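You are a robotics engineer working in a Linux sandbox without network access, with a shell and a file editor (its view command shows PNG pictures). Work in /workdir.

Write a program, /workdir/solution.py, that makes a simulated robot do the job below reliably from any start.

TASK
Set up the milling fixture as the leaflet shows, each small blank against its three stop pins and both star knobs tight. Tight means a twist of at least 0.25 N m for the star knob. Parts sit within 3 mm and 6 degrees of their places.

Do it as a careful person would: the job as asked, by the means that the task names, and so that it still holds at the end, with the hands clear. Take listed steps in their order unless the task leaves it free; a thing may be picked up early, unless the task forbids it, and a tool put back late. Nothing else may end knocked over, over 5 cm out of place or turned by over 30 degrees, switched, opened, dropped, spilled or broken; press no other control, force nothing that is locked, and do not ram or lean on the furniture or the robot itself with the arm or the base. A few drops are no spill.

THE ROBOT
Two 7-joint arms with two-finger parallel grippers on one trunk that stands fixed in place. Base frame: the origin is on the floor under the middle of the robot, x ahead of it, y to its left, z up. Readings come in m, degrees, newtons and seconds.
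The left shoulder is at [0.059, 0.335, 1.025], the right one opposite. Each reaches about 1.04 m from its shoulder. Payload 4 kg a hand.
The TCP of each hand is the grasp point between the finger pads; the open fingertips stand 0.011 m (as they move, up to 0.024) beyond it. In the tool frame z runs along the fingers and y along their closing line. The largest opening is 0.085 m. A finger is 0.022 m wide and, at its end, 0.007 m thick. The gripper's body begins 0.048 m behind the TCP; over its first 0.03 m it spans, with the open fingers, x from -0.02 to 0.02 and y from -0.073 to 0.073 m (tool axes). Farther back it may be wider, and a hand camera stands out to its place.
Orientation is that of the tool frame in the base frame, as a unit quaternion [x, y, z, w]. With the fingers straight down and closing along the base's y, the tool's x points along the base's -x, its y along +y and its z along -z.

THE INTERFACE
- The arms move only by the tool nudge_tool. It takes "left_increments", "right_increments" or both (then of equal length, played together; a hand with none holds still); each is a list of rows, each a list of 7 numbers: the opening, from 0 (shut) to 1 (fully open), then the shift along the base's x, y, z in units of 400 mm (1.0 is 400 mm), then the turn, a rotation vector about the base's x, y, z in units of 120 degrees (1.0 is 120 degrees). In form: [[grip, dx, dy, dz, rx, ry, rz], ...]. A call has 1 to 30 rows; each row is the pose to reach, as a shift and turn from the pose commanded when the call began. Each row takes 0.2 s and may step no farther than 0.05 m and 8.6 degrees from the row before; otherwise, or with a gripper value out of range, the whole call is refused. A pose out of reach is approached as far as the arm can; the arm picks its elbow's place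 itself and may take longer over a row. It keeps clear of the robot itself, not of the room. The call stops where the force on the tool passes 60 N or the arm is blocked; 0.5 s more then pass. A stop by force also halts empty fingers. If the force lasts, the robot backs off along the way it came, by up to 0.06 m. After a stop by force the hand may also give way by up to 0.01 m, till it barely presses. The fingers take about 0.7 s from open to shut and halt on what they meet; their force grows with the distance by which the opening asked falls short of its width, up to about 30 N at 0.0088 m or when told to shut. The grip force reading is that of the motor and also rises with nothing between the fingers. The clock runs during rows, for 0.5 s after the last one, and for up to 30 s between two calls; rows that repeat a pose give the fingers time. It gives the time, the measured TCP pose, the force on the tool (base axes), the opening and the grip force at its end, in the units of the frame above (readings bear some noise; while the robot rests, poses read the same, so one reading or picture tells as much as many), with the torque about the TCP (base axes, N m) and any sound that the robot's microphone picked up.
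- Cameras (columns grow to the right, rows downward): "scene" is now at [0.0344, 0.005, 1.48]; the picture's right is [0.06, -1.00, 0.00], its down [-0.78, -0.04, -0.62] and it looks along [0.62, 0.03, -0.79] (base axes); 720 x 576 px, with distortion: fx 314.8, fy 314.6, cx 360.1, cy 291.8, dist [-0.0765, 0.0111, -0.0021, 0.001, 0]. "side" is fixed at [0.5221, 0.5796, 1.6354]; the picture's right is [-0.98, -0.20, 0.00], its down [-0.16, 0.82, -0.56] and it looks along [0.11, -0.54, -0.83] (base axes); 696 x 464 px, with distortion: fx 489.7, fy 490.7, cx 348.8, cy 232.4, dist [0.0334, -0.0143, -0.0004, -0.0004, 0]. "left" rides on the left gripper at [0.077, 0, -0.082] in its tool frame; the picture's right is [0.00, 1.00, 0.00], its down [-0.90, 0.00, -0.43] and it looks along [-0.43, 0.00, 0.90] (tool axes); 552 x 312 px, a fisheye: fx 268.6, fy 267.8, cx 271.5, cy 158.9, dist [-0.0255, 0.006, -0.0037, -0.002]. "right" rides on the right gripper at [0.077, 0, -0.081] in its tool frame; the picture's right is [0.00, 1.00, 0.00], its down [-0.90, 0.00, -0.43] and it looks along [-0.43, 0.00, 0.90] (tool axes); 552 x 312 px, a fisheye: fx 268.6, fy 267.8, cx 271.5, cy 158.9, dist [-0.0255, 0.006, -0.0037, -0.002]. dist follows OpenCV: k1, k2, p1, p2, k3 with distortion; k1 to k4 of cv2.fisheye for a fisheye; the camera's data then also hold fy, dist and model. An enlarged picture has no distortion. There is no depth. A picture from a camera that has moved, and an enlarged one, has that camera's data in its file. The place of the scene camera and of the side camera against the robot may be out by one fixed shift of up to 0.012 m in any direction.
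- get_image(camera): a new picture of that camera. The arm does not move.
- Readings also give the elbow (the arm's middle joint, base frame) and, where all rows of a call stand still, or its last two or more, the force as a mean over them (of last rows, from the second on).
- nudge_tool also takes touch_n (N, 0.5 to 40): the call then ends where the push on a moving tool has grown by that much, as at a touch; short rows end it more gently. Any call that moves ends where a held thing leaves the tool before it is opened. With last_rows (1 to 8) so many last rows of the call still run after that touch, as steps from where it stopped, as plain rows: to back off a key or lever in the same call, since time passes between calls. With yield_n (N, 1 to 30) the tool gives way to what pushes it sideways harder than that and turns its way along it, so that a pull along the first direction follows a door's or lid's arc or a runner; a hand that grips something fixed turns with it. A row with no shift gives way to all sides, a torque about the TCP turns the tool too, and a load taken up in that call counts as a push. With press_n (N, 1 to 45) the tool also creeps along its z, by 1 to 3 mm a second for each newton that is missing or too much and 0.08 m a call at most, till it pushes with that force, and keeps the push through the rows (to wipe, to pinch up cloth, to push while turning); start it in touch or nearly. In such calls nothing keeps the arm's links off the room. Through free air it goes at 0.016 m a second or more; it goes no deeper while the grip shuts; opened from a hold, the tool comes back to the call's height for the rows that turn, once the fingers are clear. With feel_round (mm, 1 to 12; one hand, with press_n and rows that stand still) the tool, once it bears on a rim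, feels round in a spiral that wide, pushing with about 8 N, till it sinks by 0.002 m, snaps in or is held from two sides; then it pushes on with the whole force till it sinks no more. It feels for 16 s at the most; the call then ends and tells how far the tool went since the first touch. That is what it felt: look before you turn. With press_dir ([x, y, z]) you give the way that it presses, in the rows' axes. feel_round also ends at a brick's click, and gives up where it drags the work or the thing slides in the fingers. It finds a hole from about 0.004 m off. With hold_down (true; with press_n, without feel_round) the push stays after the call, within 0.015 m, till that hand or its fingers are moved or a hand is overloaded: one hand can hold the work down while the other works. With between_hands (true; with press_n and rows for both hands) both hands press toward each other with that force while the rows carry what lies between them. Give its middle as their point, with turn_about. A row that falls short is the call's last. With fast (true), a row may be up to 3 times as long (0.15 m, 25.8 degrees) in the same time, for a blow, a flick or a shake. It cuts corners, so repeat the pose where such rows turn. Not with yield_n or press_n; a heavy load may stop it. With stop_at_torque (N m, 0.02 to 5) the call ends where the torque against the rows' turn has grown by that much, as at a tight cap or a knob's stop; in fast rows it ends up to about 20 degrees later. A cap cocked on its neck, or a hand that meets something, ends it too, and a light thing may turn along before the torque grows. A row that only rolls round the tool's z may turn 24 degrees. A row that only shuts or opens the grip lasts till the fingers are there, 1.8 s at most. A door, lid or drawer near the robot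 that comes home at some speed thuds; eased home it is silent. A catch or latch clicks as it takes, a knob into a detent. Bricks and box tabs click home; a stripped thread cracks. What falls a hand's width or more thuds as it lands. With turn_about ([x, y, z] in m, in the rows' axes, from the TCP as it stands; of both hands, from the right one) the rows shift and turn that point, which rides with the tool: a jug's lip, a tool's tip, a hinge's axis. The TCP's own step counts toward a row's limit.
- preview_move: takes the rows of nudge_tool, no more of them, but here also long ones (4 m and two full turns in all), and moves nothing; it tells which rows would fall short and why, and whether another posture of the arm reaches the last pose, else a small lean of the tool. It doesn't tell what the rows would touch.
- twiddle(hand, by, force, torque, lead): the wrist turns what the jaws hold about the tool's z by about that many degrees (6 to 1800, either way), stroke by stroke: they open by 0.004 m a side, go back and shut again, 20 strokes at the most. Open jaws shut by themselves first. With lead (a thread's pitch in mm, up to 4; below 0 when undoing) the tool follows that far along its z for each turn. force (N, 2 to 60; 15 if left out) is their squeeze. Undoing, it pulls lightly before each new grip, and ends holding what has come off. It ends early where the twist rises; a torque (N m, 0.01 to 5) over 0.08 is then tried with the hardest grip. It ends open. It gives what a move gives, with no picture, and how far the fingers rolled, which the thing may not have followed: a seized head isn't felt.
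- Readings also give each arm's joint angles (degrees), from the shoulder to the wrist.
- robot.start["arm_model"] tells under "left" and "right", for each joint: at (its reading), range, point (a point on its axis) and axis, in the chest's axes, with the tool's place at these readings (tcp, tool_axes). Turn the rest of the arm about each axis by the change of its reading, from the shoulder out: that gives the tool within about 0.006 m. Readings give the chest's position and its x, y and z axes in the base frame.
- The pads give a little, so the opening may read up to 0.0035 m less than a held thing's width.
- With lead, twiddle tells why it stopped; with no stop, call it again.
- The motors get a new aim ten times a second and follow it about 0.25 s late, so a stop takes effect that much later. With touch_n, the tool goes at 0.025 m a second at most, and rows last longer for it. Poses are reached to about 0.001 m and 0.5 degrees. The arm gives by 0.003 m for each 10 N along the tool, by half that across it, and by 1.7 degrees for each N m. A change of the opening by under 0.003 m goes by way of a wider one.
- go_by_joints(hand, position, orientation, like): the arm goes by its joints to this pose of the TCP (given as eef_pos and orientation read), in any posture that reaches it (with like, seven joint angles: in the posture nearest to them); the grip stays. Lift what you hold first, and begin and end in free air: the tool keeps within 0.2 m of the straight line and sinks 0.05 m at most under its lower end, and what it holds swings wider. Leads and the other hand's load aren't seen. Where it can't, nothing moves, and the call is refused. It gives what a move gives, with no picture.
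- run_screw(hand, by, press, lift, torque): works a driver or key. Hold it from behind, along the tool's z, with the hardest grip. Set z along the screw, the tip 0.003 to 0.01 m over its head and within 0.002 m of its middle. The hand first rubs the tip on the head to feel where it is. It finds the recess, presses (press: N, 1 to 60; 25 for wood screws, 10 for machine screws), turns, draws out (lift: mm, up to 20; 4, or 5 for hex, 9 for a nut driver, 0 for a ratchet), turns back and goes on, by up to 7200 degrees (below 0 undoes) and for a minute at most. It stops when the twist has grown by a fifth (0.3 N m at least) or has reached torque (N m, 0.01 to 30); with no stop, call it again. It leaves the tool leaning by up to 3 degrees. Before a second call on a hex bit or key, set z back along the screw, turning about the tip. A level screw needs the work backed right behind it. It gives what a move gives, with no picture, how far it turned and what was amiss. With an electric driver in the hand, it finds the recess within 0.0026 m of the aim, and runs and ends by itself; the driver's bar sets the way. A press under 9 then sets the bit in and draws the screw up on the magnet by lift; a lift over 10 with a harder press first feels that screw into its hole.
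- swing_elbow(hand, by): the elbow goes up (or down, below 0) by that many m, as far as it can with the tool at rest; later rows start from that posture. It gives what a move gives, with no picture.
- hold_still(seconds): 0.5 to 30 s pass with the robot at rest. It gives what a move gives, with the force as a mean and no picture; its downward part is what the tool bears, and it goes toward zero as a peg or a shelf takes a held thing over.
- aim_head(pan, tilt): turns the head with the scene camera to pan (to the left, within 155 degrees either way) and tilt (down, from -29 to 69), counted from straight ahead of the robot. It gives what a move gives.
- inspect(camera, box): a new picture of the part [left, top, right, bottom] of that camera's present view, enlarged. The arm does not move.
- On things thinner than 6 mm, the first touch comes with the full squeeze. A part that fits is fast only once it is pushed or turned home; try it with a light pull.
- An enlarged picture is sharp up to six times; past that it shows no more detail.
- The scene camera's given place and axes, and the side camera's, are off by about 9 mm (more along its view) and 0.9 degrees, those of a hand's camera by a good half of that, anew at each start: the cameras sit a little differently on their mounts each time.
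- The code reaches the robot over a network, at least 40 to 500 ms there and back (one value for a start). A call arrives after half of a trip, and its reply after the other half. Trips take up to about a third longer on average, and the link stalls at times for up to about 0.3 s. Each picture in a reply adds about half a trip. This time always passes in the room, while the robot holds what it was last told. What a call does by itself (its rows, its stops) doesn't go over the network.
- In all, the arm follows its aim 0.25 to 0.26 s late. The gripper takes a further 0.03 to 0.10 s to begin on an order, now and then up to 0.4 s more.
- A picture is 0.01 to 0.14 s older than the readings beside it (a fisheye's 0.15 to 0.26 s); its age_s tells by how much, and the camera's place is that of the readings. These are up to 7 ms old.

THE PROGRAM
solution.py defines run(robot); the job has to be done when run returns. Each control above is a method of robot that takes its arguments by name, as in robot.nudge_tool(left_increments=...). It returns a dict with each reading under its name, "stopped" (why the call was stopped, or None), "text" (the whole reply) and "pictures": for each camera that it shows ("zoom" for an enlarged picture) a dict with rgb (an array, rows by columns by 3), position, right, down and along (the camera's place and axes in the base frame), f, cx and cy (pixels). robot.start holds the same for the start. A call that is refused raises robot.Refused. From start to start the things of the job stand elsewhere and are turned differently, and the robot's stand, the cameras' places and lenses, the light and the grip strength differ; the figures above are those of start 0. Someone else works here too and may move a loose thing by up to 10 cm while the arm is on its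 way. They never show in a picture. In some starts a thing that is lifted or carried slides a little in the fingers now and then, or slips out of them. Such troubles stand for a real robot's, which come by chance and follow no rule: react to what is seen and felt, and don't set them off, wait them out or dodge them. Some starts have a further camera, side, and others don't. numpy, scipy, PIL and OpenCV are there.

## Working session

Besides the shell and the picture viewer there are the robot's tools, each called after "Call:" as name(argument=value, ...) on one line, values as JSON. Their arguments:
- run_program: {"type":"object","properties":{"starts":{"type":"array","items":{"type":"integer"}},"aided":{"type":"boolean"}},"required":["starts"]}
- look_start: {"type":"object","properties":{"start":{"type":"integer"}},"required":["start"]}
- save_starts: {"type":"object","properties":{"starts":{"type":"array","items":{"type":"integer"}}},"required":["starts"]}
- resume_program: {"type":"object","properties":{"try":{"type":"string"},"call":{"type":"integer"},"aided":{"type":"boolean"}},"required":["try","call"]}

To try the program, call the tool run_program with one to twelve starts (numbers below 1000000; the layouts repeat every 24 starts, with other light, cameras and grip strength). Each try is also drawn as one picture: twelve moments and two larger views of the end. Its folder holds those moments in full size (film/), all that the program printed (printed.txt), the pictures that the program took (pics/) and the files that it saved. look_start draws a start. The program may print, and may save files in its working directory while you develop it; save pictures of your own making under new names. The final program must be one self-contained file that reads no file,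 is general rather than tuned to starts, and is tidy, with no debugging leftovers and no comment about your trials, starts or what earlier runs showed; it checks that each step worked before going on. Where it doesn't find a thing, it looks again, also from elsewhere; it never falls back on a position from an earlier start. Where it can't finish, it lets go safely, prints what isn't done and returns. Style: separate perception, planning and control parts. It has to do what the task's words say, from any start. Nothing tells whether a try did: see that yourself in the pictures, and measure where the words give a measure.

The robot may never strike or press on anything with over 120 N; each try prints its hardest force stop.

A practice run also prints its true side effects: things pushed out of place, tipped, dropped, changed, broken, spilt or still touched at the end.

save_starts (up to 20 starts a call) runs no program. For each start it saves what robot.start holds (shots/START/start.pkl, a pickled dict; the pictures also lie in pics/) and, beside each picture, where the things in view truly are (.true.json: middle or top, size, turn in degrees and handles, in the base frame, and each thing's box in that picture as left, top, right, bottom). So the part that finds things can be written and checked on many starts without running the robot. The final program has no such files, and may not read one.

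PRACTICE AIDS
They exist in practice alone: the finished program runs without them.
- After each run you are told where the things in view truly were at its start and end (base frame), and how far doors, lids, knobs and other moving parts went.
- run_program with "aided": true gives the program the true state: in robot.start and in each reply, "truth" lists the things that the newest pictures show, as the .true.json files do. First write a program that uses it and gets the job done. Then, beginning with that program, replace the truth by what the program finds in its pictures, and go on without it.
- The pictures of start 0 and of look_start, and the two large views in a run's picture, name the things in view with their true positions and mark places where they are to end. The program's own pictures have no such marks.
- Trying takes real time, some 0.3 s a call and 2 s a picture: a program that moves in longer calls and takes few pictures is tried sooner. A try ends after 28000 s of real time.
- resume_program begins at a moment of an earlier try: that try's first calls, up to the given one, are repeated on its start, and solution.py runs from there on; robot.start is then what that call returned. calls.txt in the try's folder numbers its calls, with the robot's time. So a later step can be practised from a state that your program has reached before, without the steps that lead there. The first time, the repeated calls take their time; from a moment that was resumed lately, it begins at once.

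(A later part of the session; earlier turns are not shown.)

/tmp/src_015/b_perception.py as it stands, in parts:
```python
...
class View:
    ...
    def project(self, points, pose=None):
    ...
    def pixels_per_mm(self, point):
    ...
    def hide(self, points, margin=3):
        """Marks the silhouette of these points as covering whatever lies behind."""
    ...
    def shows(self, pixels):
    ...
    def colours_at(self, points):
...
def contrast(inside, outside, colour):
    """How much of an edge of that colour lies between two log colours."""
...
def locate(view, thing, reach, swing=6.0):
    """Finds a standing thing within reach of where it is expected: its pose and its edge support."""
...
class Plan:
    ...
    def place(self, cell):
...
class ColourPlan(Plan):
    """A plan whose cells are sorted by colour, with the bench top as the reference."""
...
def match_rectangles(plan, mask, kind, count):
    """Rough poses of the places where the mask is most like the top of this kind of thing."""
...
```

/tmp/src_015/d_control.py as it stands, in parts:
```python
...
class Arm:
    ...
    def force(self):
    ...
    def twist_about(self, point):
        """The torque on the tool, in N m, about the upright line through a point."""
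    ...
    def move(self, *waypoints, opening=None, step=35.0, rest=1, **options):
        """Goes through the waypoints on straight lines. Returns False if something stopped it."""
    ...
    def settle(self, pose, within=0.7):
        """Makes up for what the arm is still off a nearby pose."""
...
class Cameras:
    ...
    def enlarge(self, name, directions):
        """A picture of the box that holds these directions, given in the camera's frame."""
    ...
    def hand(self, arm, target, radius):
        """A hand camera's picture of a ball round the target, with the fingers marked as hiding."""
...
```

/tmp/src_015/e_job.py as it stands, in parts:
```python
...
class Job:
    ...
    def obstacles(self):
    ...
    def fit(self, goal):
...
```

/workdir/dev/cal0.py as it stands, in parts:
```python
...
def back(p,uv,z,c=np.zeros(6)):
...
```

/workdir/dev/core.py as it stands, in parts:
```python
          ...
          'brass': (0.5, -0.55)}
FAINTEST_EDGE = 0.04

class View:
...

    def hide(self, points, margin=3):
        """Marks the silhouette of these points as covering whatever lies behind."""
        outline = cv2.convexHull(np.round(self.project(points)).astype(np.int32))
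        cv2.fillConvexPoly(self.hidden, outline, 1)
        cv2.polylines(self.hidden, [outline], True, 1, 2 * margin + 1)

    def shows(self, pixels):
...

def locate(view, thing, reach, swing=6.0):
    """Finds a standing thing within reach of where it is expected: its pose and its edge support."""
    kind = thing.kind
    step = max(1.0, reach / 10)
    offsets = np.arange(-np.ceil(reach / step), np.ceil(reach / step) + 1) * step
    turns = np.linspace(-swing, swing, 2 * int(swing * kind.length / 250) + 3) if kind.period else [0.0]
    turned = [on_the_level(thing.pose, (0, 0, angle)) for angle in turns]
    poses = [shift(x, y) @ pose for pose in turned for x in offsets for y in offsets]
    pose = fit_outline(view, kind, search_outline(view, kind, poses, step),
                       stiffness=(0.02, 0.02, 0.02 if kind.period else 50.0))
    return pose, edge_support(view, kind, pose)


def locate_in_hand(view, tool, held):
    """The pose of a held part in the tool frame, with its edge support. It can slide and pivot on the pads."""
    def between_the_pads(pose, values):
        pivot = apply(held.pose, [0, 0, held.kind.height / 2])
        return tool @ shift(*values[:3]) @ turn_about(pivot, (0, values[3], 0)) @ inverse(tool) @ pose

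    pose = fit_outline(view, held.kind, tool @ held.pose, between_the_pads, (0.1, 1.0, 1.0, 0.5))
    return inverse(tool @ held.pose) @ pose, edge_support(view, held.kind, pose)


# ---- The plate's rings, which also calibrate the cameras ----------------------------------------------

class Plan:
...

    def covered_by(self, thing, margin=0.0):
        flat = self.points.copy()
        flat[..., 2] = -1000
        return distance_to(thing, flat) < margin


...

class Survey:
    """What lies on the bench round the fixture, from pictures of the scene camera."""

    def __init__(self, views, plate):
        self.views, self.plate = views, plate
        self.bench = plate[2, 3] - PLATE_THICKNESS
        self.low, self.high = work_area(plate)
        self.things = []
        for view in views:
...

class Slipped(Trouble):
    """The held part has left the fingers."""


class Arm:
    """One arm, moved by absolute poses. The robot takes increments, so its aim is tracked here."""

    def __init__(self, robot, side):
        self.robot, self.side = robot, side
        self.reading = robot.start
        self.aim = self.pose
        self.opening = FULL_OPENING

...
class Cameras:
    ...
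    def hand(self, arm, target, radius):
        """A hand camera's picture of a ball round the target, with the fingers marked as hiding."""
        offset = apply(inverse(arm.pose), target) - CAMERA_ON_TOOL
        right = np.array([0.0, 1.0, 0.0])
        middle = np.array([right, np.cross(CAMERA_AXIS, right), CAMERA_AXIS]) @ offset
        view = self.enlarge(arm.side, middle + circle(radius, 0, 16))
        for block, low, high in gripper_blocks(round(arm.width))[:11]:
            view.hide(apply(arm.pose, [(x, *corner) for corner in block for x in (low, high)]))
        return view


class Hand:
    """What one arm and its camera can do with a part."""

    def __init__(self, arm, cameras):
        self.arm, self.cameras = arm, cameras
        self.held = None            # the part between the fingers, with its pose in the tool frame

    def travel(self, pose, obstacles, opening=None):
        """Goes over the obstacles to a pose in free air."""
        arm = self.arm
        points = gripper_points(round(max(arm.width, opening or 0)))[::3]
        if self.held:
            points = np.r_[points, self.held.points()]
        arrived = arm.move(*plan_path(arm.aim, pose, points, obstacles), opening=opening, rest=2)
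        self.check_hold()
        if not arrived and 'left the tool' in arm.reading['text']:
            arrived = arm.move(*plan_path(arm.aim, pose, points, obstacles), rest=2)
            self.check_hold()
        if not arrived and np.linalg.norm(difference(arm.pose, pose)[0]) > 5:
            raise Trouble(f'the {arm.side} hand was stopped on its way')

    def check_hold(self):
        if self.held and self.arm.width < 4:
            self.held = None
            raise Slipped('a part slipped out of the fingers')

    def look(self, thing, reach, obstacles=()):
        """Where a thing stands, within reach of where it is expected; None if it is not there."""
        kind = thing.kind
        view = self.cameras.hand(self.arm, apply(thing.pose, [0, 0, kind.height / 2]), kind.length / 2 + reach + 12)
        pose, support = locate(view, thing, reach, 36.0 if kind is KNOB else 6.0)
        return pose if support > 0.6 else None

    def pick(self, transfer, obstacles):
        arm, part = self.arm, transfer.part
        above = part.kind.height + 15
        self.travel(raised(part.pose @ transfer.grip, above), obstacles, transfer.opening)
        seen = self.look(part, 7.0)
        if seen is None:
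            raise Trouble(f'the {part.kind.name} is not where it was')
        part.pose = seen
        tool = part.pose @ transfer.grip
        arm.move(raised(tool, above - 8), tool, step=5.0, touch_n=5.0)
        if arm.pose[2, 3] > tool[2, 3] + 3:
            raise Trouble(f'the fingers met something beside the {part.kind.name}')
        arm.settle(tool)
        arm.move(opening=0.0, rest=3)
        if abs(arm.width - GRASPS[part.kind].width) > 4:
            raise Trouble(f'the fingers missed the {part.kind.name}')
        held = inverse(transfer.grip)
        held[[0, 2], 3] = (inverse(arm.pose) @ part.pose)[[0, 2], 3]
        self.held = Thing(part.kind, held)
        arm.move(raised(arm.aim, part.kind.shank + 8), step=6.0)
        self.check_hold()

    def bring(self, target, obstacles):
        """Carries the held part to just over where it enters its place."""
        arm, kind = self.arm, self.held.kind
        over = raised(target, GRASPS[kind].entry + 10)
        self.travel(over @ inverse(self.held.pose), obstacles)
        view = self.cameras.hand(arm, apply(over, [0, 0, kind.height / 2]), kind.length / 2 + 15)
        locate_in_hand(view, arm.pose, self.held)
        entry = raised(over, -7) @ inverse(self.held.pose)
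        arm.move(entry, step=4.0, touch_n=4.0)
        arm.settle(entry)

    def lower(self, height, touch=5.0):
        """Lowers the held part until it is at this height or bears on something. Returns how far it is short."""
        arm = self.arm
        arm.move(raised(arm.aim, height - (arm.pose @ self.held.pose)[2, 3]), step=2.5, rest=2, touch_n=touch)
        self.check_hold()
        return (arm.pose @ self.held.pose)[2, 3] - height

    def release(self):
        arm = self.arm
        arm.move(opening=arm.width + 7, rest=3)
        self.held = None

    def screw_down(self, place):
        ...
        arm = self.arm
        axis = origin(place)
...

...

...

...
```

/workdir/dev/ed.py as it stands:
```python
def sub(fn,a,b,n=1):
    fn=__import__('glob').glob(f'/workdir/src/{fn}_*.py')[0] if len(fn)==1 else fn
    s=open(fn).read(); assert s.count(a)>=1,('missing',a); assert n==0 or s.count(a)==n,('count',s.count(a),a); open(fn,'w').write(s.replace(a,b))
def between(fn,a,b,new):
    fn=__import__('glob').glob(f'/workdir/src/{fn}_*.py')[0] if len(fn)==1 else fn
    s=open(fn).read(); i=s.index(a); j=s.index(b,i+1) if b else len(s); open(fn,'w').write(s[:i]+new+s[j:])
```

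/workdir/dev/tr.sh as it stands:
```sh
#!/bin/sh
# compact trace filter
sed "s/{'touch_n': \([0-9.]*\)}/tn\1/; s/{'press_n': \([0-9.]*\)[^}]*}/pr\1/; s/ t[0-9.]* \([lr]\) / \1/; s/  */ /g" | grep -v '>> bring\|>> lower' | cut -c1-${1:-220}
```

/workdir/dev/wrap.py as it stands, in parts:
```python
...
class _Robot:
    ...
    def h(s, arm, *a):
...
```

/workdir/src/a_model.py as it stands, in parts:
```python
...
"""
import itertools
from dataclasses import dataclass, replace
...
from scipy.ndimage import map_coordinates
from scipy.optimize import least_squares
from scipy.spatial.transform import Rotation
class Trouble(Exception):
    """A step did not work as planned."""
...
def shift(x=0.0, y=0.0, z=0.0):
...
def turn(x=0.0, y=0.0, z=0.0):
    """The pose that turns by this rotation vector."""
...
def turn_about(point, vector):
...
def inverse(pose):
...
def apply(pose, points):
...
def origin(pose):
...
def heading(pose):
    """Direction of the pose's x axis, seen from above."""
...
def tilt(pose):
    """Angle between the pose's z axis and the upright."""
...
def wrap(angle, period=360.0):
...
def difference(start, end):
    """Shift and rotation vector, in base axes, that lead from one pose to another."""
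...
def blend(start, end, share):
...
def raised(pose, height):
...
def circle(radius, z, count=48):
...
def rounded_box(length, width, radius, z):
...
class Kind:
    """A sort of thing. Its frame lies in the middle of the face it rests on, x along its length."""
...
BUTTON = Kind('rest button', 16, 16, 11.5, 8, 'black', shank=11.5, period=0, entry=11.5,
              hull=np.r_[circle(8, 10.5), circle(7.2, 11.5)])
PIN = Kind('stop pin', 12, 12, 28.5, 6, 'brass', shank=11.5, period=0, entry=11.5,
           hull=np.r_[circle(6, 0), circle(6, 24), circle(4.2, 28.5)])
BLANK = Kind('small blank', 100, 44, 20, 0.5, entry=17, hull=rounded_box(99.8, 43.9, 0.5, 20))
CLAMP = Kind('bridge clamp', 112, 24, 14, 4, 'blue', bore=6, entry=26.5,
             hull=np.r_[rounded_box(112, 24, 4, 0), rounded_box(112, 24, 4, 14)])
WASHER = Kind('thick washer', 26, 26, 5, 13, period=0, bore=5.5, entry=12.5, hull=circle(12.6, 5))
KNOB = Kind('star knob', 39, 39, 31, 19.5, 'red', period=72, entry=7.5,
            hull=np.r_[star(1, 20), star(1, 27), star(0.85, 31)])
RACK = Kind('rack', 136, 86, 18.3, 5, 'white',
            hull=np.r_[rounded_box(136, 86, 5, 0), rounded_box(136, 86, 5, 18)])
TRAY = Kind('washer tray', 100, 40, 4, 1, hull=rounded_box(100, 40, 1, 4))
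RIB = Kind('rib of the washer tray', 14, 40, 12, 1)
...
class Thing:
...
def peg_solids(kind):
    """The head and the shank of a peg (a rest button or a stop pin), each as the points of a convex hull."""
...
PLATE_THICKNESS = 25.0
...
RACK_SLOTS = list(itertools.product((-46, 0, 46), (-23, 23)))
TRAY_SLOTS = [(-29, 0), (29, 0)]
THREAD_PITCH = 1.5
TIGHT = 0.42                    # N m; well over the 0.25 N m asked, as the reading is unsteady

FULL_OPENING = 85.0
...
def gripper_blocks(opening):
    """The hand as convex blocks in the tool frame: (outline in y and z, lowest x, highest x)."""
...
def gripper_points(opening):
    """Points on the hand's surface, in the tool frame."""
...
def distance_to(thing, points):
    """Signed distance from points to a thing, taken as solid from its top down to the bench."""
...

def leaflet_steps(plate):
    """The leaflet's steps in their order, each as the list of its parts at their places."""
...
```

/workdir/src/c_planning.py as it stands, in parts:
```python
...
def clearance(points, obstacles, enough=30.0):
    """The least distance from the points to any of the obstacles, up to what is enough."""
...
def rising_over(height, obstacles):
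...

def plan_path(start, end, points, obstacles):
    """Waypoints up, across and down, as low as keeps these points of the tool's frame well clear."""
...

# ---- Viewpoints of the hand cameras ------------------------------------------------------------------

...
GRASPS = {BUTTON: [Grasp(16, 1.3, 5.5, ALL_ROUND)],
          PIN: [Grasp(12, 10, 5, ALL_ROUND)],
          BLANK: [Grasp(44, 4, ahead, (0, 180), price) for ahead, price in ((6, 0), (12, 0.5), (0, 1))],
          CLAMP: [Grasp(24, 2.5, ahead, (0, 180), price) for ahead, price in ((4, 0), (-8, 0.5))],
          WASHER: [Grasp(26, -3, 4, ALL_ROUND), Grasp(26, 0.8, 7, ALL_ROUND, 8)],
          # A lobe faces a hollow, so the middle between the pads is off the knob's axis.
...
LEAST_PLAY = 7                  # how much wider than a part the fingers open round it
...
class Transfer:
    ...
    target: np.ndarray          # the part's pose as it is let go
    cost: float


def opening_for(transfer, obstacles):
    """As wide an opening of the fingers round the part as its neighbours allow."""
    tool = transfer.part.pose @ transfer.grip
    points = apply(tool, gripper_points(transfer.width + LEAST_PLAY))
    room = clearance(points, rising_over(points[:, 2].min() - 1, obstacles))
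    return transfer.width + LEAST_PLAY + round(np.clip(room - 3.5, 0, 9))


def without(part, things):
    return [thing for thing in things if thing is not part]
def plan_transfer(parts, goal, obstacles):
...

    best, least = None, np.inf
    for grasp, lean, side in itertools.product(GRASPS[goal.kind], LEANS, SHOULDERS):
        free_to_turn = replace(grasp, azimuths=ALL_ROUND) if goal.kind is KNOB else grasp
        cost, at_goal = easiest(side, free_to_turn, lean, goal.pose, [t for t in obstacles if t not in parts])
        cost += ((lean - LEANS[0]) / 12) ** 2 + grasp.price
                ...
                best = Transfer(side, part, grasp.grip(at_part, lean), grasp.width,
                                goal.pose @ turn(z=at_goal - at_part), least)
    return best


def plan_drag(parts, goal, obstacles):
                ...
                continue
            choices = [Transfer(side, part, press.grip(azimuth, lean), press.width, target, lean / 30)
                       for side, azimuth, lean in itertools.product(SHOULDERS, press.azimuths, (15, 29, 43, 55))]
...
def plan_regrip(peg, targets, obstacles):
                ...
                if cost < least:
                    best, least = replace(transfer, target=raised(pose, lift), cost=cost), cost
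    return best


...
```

```bash
cd /workdir/dev; python3 - <<'E'
import re,glob,numpy as np
np.set_printoptions(precision=2,suppress=True)
R=[]
for fn in glob.glob('../runs/015_*/trace.txt'):
    prev={}
    for l in open(fn):
        m=re.match(r'(\d+) t\S+ ([lr])  n(\d+) g\d+ d\[(.*?)\] (.*?)<(\S+) (\S+) (\S+) h(\S+) .*?F \[(.*?)\]',l)
        if not m: continue
        d=np.array(m[4].split(),float); p=np.array(m.groups()[5:8],float); F=np.linalg.norm(np.array(m[10].split(),float)); h=float(m[9])
        if m[2] in prev and 'STOP' not in l and F<2 and prev[m[2]][1]<2 and abs(h-prev[m[2]][2])<2: R.append((np.linalg.norm(d),*(p-prev[m[2]][0]-d),h-prev[m[2]][2]))
        prev[m[2]]=(p,F,h)
R=np.array(R)
for a,b in [(0,.01),(.01,.7),(.7,1),(1,1.5),(1.5,2),(2,3),(3,10),(10,60)]:
    s=R[(R[:,0]>=a)&(R[:,0]<b)]; print(a,b,len(s),s[:,1:].std(0))
E
grep -n -A14 ">> bring" ../runs/015_start0/trace.txt | sed -n '/small blank</,+12p' | ./tr.sh 170 | head -40
```

```text
0 0.01 667 [0.41 0.52 0.37 0.13]
0.01 0.7 26 [0.57 0.47 0.54 0.15]
0.7 1 115 [0.45 0.5  0.58 0.22]
1 1.5 84 [0.58 0.63 0.64 0.18]
1.5 2 13 [0.51 0.95 0.49 0.13]
2 3 6 [0.55 0.5  0.26 0.07]
3 10 216 [0.64 0.64 0.67 0.1 ]
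10 60 480 [0.85 0.97 0.88 0.21]
347->> fit small blank<725.0 83.2 776.1 h0.1 t0.0>
--
357-202 l n10 g0 d[ -79.8 -147.9 56. ] <722.5 80.5 831.7 h0.0 t14.9> F [ 0.1 -0.2 -2.5] T [-0.03, 0.0, 0.02] w43.8/30 
358- truth small blank [0.722, 0.08, 0.813] yaw -90.0 tilt 0 
359- truth small blank [0.722, 0.081, 0.813] yaw -90.0 tilt 0 
360- = locate_in_hand view53 <722.5 80.5 831.7 h0.0 t14.9> small blank<-7.4 -0.0 27.8 h-0.0 t15.0> -> (<-0.4 -0.5 -0.4 h-0.0 t0.7>, 0.78) 0.0s
361-204 l n3 g0 d[ 0. 0. -7.] tn4.0 <722.8 80.5 824.6 h0.0 t14.9> F [-0.7 -0.2 -3.4] T [0.0, 0.03, -0.01] w43.8/30 
362- truth small blank [0.723, 0.081, 0.806] yaw -90.0 tilt 0 
364-205 l n11 g0 d[ 0. 0. -20.8] tn3.0 <723.2 80.2 804.5 h0.0 t14.9> F [-0.1 0. -1.5] T [0.04, 0.02, -0.01] w43.8/30 
365- truth small blank [0.723, 0.08, 0.786] yaw -90.0 tilt 0 
366- = lower 775.07 3.00 -> 0.70 0.0s
387- = locate_in_hand view56 <723.3 -2.4 831.4 h0.1 t14.9> small blank<-7.6 -0.0 27.4 h-0.0 t15.0> -> (<-1.2 -0.4 -0.4 h-0.0 t0.7>, 0.85) 0.0s
388-219 r n3 g0 d[ 0. 0. -7.] tn4.0 <723.4 -2.4 824.5 h0.1 t14.9> F [-0.2 -0.7 -2.5] T [-0.01, -0.01, 0.01] w43.9/30 
389- truth small blank [0.722, -0.002, 0.806] yaw -90.0 tilt 0 
391-220 r n11 g0 d[ 0. 0. -21.] tn3.0 <723.6 -2.4 804.3 h0.1 t14.9> F [ 0.4 -0.8 -2.1] T [0.02, -0.02, 0.0] w43.9/30 STOP touch 
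392- truth small blank [0.722, -0.002, 0.786] yaw -90.0 tilt 0 
393- = lower 775.07 3.00 -> 0.80 0.0s
394-221 r n8 g0 d[ 3.5 -3.5 0. ] <727.2 -5.2 804.3 h0.1 t14.9> F [-0.4 0. -2.5] T [0.04, -0.04, -0.02] w43.9/30 
395- truth stop pin [0.782, -0.004, 0.773] yaw -44.0 tilt 3 
396- truth stop pin [0.689, -0.033, 0.773] yaw -30.0 tilt 3 
397- truth stop pin [0.759, -0.033, 0.773] yaw -76.0 tilt 4 
398- truth small blank [0.726, -0.005, 0.786] yaw -90.0 tilt 0 
--
```

```bash
cd /workdir/dev; python3 - <<'E'
from ed import *
between('c',"def plan_path","# ---- Viewpoints",'''def halfway(start, end):
    """The tool pose between two others. It faces the front, as the wrist cannot turn through the back."""
    leans = [turn(z=-heading(pose)) @ shift(*-origin(pose)) @ pose for pose in (start, end)]
    return shift(*(origin(start) + origin(end)) / 2) @ turn(z=(heading(start) + heading(end)) / 2) @ blend(*leans, 0.5)


def plan_path(start, end, points, obstacles):
    """Waypoints up, across and down, as low as keeps these points of the tool's frame well clear."""
    offset, rotation = difference(start, end)
    shares = np.linspace(0, 1, int(np.linalg.norm(offset) / 24 + np.linalg.norm(rotation) / 20) + 2)
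    lowest = min(start[2, 3], end[2, 3])
    for level in np.arange(lowest, lowest + 200, 10):
        first, last = (raised(pose, max(0.0, level - pose[2, 3])) for pose in (start, end))
        middle = halfway(first, last)
        if all(clearance(apply(blend(middle, pose, share), points), obstacles, 15.0) > 14
               for pose in (first, last) for share in shares):
            break
    return [first, middle, last, end]


''')
sub('c',"""    best, least = None, np.inf
    for grasp, lean, side in itertools.product(GRASPS""","""    round_goal = [thing for thing in obstacles if thing not in parts or distance_to(thing, origin(goal.pose)) > 0]
    best, least = None, np.inf
    for grasp, lean, side in itertools.product(GRASPS""")
sub('c',"[t for t in obstacles if t not in parts]","round_goal")
# ---------------- control
between('d',"class Slipped","class Arm:","")
between('d',"class Hand:",None,'''class Hand:
    """What one arm and its camera can do with a part."""

    def __init__(self, arm, cameras):
        self.arm, self.cameras = arm, cameras
        self.held = None            # the part between the fingers, with its pose in the tool frame
        self.taken_from = None      # the pose at which that part lay

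    @property
    def held_pose(self):
        return self.arm.pose @ self.held.pose

    def check_hold(self):
        if self.held and self.arm.width < 4:
            name, self.held = self.held.kind.name, None
            raise Trouble(f'a {name} slipped out of the fingers')

    def travel(self, pose, obstacles, opening=None):
        """Goes over the obstacles to a pose in free air."""
        arm = self.arm
        points = gripper_points(round(max(arm.width, opening or 0)))[::3]
        if self.held:
            points = np.r_[points, self.held.points()]
        arrived = arm.move(*plan_path(arm.aim, pose, points, obstacles), opening=opening, rest=2)
        self.check_hold()
        if not arrived and 'left the tool' in arm.reading['text']:
            arrived = arm.move(*plan_path(arm.aim, pose, points, obstacles), rest=2)
            self.check_hold()
        if not arrived and np.linalg.norm(difference(arm.pose, pose)[0]) > 5:
            raise Trouble(f'the {arm.side} hand was stopped on its way')

    def look(self, thing, reach):
        """Where a thing stands, within reach of where it is expected."""
        kind = thing.kind
        view = self.cameras.hand(self.arm, apply(thing.pose, [0, 0, kind.height / 2]), kind.length / 2 + reach + 12)
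        pose, support = locate(view, thing, reach, 36.0 if kind is KNOB else 6.0)
        if support < 0.55:
            raise Trouble(f'the {kind.name} is not where it should be')
        return pose

    def grip(self, transfer, obstacles):
        """Shuts the fingers on a part, after a last look at one that stands."""
        arm, part = self.arm, transfer.part
        above = part.kind.height + 15
        self.travel(raised(part.pose @ transfer.grip, above), obstacles, transfer.opening)
        if tilt(part.pose) < 0.1:
            part.pose = self.look(part, 7.0)
        tool = part.pose @ transfer.grip
        arm.move(raised(tool, above - 8), tool, step=5.0, touch_n=5.0)
        if arm.pose[2, 3] > tool[2, 3] + 3:
            raise Trouble(f'the fingers met something beside the {part.kind.name}')
        arm.settle(tool)
        arm.move(opening=0.0, rest=3)
        held = inverse(transfer.grip)
        held[[0, 2], 3] = (inverse(arm.pose) @ part.pose)[[0, 2], 3]
        self.held, self.taken_from = Thing(part.kind, held), None
        if abs(arm.width - transfer.width) > 3.5:
            raise Trouble(f'the fingers missed the {part.kind.name}')

    def bring(self, target, obstacles):
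        """Lifts the held part and carries it to just over where it enters its place."""
        arm, kind = self.arm, self.held.kind
        if self.taken_from is None:
            self.taken_from = self.held_pose
        arm.move(raised(arm.aim, kind.shank + 8), step=6.0)
        self.check_hold()
        entry = raised(target, kind.entry + 3) @ inverse(self.held.pose)
        self.travel(raised(entry, 9), obstacles)
        if arm.move(entry, step=4.5, touch_n=4.0):
            arm.settle(entry)
        self.check_hold()

    def lower(self, height, pushes=(5.0,)):
        """Lowers the held part to a height, with each push in turn if it sticks. Returns how far it is short."""
        for push in pushes:
            self.arm.move(raised(self.arm.aim, height - self.held_pose[2, 3]), step=2.5, rest=2, touch_n=push)
            self.check_hold()
            short = self.held_pose[2, 3] - height
            if short < 1.5:
                break
        return short

    def insert(self, height):
        """Lowers the held part into its hole or over its stud, feeling round if it bears on the rim."""
        short = self.lower(height, (5.0, 7.0))
        if short > 5.5:
            self.arm.move(rest=2, press_n=9.0, press_dir=[0, 0, -1], feel_round=5)
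            self.arm.aim = self.arm.pose
        if short > 1.5 and self.lower(height, (10.0, 12.0)) > 5.5:
            raise Trouble(f'the {self.held.kind.name} did not go home')

    def slide(self, pose):
        """Slides the held part on what it rests on, to this pose."""
        arm = self.arm
        for _ in range(5):
            offset, rotation = difference(self.held_pose, pose)
            if np.abs(offset[:2]).max() < 0.45 and abs(rotation[2]) < 0.4:
                break
            arm.move(shift(*0.85 * offset[:2]) @ turn_about(origin(pose), (0, 0, 0.85 * rotation[2])) @ arm.aim,
                     step=1.0, rest=3)
            self.check_hold()
            if np.linalg.norm(arm.force[:2]) > 8:
                break

    def release(self):
        """Opens the fingers a little and draws them up clear of the part."""
        arm, kind = self.arm, self.held.kind
        self.held = None
        arm.move(opening=min(arm.width + LEAST_PLAY, FULL_OPENING), rest=3)
        arm.move(raised(arm.aim, kind.height + 15), step=12.0, rest=2)

    def put_back(self, obstacles):
        """Lets go of a held part; one that was lifted is first set down where it came from."""
        if self.held and self.taken_from is not None:
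            self.bring(self.taken_from, obstacles)
            self.lower(self.taken_from[2, 3], (4.0, 6.0))
        if self.held:
            self.release()

    def drag(self, transfer, obstacles):
        """Presses the fingertips on a part and slides it over the bench."""
        arm, part = self.arm, transfer.part
        self.travel(raised(part.pose @ transfer.grip, 30), obstacles, transfer.opening)
        tool = self.look(part, 7.0) @ transfer.grip
        arm.move(raised(tool, 20), tool, step=5.0, touch_n=4.0)
        press = {'press_n': 8.0, 'press_dir': [0, 0, -1]}
        arm.move(rest=5, **press)
        arm.move(shift(*difference(part.pose, transfer.target)[0]) @ arm.aim, step=4.0, rest=2, **press)
        arm.move(raised(arm.aim, 30), step=10.0)

    def screw_down(self, place):
        """Turns the held knob, which bears on its stud, down to its place and tight, a lobe each stroke."""
        arm = self.arm
        axis = origin(place)
        seated = shift(*axis - origin(self.held_pose)) @ arm.pose
        height, angle, width = self.held_pose[2, 3] - axis[2], 0.0, arm.width
        self.taken_from = None

        def arc(end):
            angles = np.linspace(angle, end, int(abs(end - angle) / 8.1) + 2)[1:]
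            return [raised(turn_about(axis, (0, 0, value)) @ seated, height) for value in angles]

        twists = []                 # read after each short turn, since the knob began to bear
        for stroke in range(100):
            if angle < -30:
                arm.move(opening=width + 12, rest=2)
                arm.move(*arc(angle + KNOB.period))
                arm.move(opening=0.0, rest=2)
                self.check_hold()
                angle += KNOB.period
            height = max(1.0, height - THREAD_PITCH * KNOB.period / 360)
            if twists:
                stopped = not arm.move(*arc(angle - 7), rest=3)
            else:
                press = {'press_n': 3.0, 'press_dir': [0, 0, -1]} if stroke < 3 else {}
                stopped = not arm.move(*arc(-KNOB.period / 2), rest=2, stop_at_torque=0.35, **press)
            angle = wrap(heading(arm.pose) - heading(seated))
            twists.append(max(arm.twist_about(axis), 0.15 * stopped))
            if is_tight(twists):
                return
            if max(twists[-3:]) < 0.1 and max(twists) < TIGHT:
                twists = []
        raise Trouble('the star knob did not come tight')


def is_tight(twists):
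    """Judges a knob by the twists read after short turns. These are unsteady, and weak fingers slip round it."""
    if len(twists) >= 3 and np.mean(twists[-3:]) > 1.7 * TIGHT and min(twists[-3:]) > TIGHT:
        return True
    return len(twists) >= 16 and sorted(twists)[-3] > 1.15 * TIGHT


''')
sub('a',"TIGHT = 0.42                    # N m; well over the 0.25 N m asked, as the reading is unsteady","TIGHT = 0.25                    # N m")
# Transfer with its opening
sub('c',"""    cost: float


def opening_for""","""    cost: float
    play: int = LEAST_PLAY

    @property
    def opening(self):
        return self.width + self.play


def opening_for""")
between('c',"def opening_for","def without",'''def widened(transfer, others):
    """The transfer with the fingers as wide open round the part as its neighbours allow."""
    points = apply(transfer.part.pose @ transfer.grip, gripper_points(transfer.opening))
    room = clearance(points, rising_over(points[:, 2].min() - 1, others))
    return replace(transfer, play=transfer.play + round(np.clip(room - 3.5, 0, 9)))


''')
sub('c',"""                                goal.pose @ turn(z=at_goal - at_part), least)
    return best
""","""                                goal.pose @ turn(z=at_goal - at_part), least)
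    return best and widened(best, without(best.part, obstacles))
""")
sub('c',"""cost=cost), cost
    return best
""","""cost=cost), cost
    return best and widened(best, obstacles)
""")
sub('c',"press.width, target, lean / 30)","press.width, target, lean / 30, play=0)")
# ---------------- perception
between('b',"def locate_in_hand","# ---- The plate's rings","")
between('b',"class Survey:",None,'''def best_view(views, point):
    """The picture that has this point nearest to its middle."""
    return min(views, key=lambda view: np.abs(view.project(point) / view.hidden.shape[::-1] - 0.5).max()
               + (not view.shows(view.project(point))))


def peg_in(view, hole):
    """The peg that stands in a hole, or None."""
    ground = np.median(view.colours_at(apply(hole, circle(16, 0, 16))), axis=0)
    for kind, cue, least in ((PIN, 'yellow', 0.35), (BUTTON, 'black', 0.45)):
        body = [apply(hole, circle(3, share * kind.height, 12)) for share in (0.25, 0.9)]
        if all(contrast(np.median(view.colours_at(points), axis=0), ground, cue) > least for points in body):
            pose, support = locate(view, Thing(kind, hole), 4.0)
            if support > 0.6:
                return Thing(kind, hole)
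    return None


class Survey:
    """What stands on the bench round the fixture, from pictures taken from afar."""

    def __init__(self, views, plate):
        self.plate = plate
        self.bench = plate[2, 3] - PLATE_THICKNESS
        self.low, self.high = work_area(plate)
        self.things = []
        fixture = [np.r_[rounded_box(160, 240, 8, 0), rounded_box(160, 240, 8, -4)],
                   np.r_[rounded_box(104, 112, 8, 0), rounded_box(104, 112, 8, 46), rounded_box(104, 40, 19, 90)]]
        self.views = [view.hiding([apply(plate, solid) for solid in fixture], 1) for view in views]
        for rack in self.find(RACK, 2):
            pegs = [peg_in(best_view(self.views, origin(slot)), slot) for slot in rack_slots(rack)]
            self.things += filter(None, pegs)
        self.find(KNOB, 2)
        self.find(CLAMP, 2)
        self.find(BLANK, 2, accept=self.is_plain)
        for tray in self.find(TRAY, 1):
            self.find_washers(tray)
        self.find_backdrop()

    def find(self, kind, count, accept=lambda thing: True):
        plan = ColourPlan(self.views, self.low, self.high, self.bench + kind.height)
        mask = plan.masks[kind.colour]
        for thing in self.things:
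            mask &= ~plan.covered_by(thing, 2.0)
        found = []
        for pose in match_rectangles(plan, mask, kind, count + 2):
            pose, support = locate(best_view(self.views, origin(pose)), Thing(kind, pose), 14.0)
            if support > 0.55 and accept(Thing(kind, pose)):
                found.append((support, Thing(kind, pose)))
        kept = []
        for _, thing in sorted(found, key=lambda entry: -entry[0]):
            if len(kept) < count and all(distance_to(other, origin(thing.pose)) > 0 for other in kept):
                kept.append(thing)
        self.things += kept
        return kept

    def is_plain(self, thing):
        """Tells a blank from the washer tray, which has much the same outline."""
        x, y = np.meshgrid(np.arange(-42.0, 43, 2), np.arange(-14.0, 15, 2))
        top = apply(thing.pose, np.stack([x, y, np.full_like(x, thing.kind.height)], axis=-1))
        light = best_view(self.views, origin(thing.pose)).colours_at(top).mean(-1)
        detail = cv2.GaussianBlur(light, (0, 0), 0.6) - cv2.GaussianBlur(light, (0, 0), 2.5)
        return np.percentile(np.abs(detail), 75) < 0.018

    def find_washers(self, tray):
        """Washers hardly show from afar, so each rib is taken to bear one until a hand has looked."""
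        for slot in TRAY_SLOTS:
            self.things += [Thing(RIB, tray.pose @ shift(*slot)), Thing(WASHER, tray.pose @ shift(*slot, RIB.height))]

    def find_backdrop(self):
        """Large things behind the fixture, such as the leaflet's stand, as a row of tall obstacles."""
        plan = ColourPlan(self.views, (self.plate[0, 3] + 100, self.low[1]), self.high, self.bench)
        mask = plan.seen & ~plan.masks['bench']
        for thing in self.things:
            mask &= ~plan.covered_by(thing, 1.6 * thing.kind.height)
        blobs = [blob for blob in plan.blobs(mask, 10) if len(blob) * plan.pitch ** 2 > 6000]
        for blob, y in itertools.product(blobs, np.arange(self.low[1], self.high[1], 40)):
            strip = blob[np.abs(blob[:, 1] - y) <= 20]
            if len(strip):
                low, high = strip.min(axis=0), strip.max(axis=0) + [50, 0, 0]
                kind = Kind('backdrop', *(high - low)[:2] + 2, 120, 1)
                self.things.append(Thing(kind, shift(*(low + high) / 2)))


def work_area(plate):
    """The low and high corner of the stretch of bench where the parts are looked for."""
    return plate[:2, 3] - [270, 470], plate[:2, 3] + [330, 470]


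# ---- Pegs that have fallen -------------------------------------------------------------------------------

def spot_fallen(view, kind, plate, things):
    """Rough places of the patches of this kind of peg's colour that no known thing explains, the likeliest first."""
    known = [thing.points() for thing in things
             if thing.kind.colour in (kind.colour, 'red', 'blue') or thing.kind.height > 100]
    radius = kind.width / 2
    plan = ColourPlan([view.hiding(known, 2)], *work_area(plate), plate[2, 3] - PLATE_THICKNESS + radius, 1.0)
    camera, spots = origin(view.pose), []
    for blob in sorted(plan.blobs(plan.masks[kind.colour], 5), key=lambda blob: abs(np.log(len(blob) / 450))):
        if 50 < len(blob) < 1500:
            ray = blob.mean(axis=0) - camera
            way = camera + np.linspace(0.8, 1, 300)[:, None] * ray
            gaps = np.min([distance_to(thing, way - [0, 0, radius + 0.5]) for thing in things if thing.kind.length > 50], 0)
            spots.append(way[np.argmax(gaps < 0)])
    return spots


def peg_mask(view, kind, point):
    """The pixels of the peg that lies near a point."""
    cue = cv2.GaussianBlur(view.log_rgb, (0, 0), 1.5) @ np.float32(PEG_CUES[kind.colour])
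    rows, columns = np.indices(cue.shape)
    scale = view.pixels_per_mm(point)
    away = np.linalg.norm(np.stack([columns, rows], axis=-1) - view.project(point), axis=-1) / scale
    near = (away < kind.height + kind.shank) & (view.hidden == 0)
    if not near.any():
        return near
    peak = np.sort(cue[near])[-int(25 * scale ** 2):][0]
    mask = cv2.morphologyEx(np.uint8(near & (cue > peak - 0.6)), cv2.MORPH_OPEN, np.ones((int(1.5 * scale) + 1,) * 2))
    mask = cv2.morphologyEx(mask, cv2.MORPH_CLOSE, np.ones((int(3 * scale) | 1,) * 2))
    contours = cv2.findContours(mask, cv2.RETR_EXTERNAL, cv2.CHAIN_APPROX_SIMPLE)[0]
    return cv2.drawContours(0 * mask, sorted(contours, key=cv2.contourArea)[-1:], -1, 1, cv2.FILLED) > 0


def locate_fallen(views, kind, point, things):
    """The pose of a peg that lies in any way near a point, from close views; None if there is none."""
    views = [view.hiding([thing.points() for thing in things if thing.kind.colour == kind.colour], 4) for view in views]
    masks = [peg_mask(view, kind, point) for view in views]
    if not all(mask.any() for mask in masks):
        return None
    centres = [np.argwhere(mask).mean(axis=0)[::-1] for mask in masks]
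    point = least_squares(lambda trial: np.ravel([view.project(trial) for view in views] - np.array(centres)), point).x

    def pose_of(values):
        return (shift(*point + values[:3]) @ turn(z=5 * values[3]) @ turn(y=5 * values[4])
                @ shift(z=0.37 * kind.shank - kind.height / 2))

    def misfit(values):
        wrong = 0.0
        for view, mask in zip(views, masks):
            drawn = np.zeros(mask.shape, np.uint8)
            for solid in peg_solids(kind):
                corners = np.round(8 * view.project(apply(pose_of(values), solid))).astype(np.int32)
                cv2.fillConvexPoly(drawn, cv2.convexHull(corners), 1, shift=3)
            wrong += np.count_nonzero((drawn != mask) & (view.hidden == 0))
        return wrong / np.count_nonzero(masks)

    starts = [np.array([0, 0, 0, yaw, pitch]) / 5 for pitch in range(0, 181, 30)
              for yaw in range(0, 360, 20 if pitch % 180 else 90)]
    fits = [minimize(misfit, start, method='Nelder-Mead',
                     options={'initial_simplex': start + 2 * np.eye(6, 5), 'xatol': 0.05, 'fatol': 0.001})
            for start in sorted(starts, key=misfit)[:5]]
    best = min(fits, key=lambda fit: fit.fun)
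    return pose_of(best.x), best.fun


''')
sub('b','''    def hide(self, points, margin=3):
        """Marks the silhouette of these points as covering whatever lies behind."""
        outline = cv2.convexHull(np.round(self.project(points)).astype(np.int32))
        cv2.fillConvexPoly(self.hidden, outline, 1)
        cv2.polylines(self.hidden, [outline], True, 1, 2 * margin + 1)
''','''    def hiding(self, solids, margin):
        """This view with the silhouettes of convex solids, each given by its points, left out."""
        view = copy.copy(self)
        view.hidden = self.hidden.copy()
        for points in solids:
            corners = cv2.convexHull(np.round(self.project(points)).astype(np.int32))
            cv2.fillConvexPoly(view.hidden, corners, 1)
            cv2.polylines(view.hidden, [corners], True, 1, 2 * margin + 1)
        return view
''')
sub('b','''    def covered_by(self''','''    def blobs(self, mask, thinnest):
        """The points of each connected patch of the mask, without its parts that are thinner than given."""
        mask = cv2.morphologyEx(np.uint8(mask), cv2.MORPH_OPEN, np.ones((int(thinnest / self.pitch),) * 2))
        count, labels = cv2.connectedComponents(mask)
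        return [self.points[labels == label] for label in range(1, count)]

    def covered_by(self''')
sub('b',"""def locate(view, thing, reach, swing=6.0):""","""def locate(view, thing, reach):""")
sub('b',"""    step = max(1.0, reach / 10)
""","""    step, swing = max(1.0, reach / 10), 36.0 if kind is KNOB else 6.0
""")
sub('d',"locate(view, thing, reach, 36.0 if kind is KNOB else 6.0)","locate(view, thing, reach)")
sub('b',"FAINTEST_EDGE = 0.04","PEG_CUES = {'black': (0.7, -2.0, 0.3), 'brass': (0.7, 0.3, -1.0)}\nFAINTEST_EDGE = 0.04")
sub('a',"import itertools","import copy\nimport itertools")
sub('a',"import least_squares","import least_squares, minimize")
sub('a',"def leaflet_steps",'''def rack_slots(rack):
    return [rack.pose @ shift(*slot, RACK.height) for slot in RACK_SLOTS]


def leaflet_steps''')
between('d',"        view = self.enlarge(arm.side, middle","class Hand",'''        fingers = [apply(arm.pose, [(x, *corner) for corner in block for x in (low, high)])
                   for block, low, high in gripper_blocks(round(arm.width))[:11]]
        return self.enlarge(arm.side, middle + circle(radius, 0, 16)).hiding(fingers, 3)


''')
E
```

```text
(no output)
```

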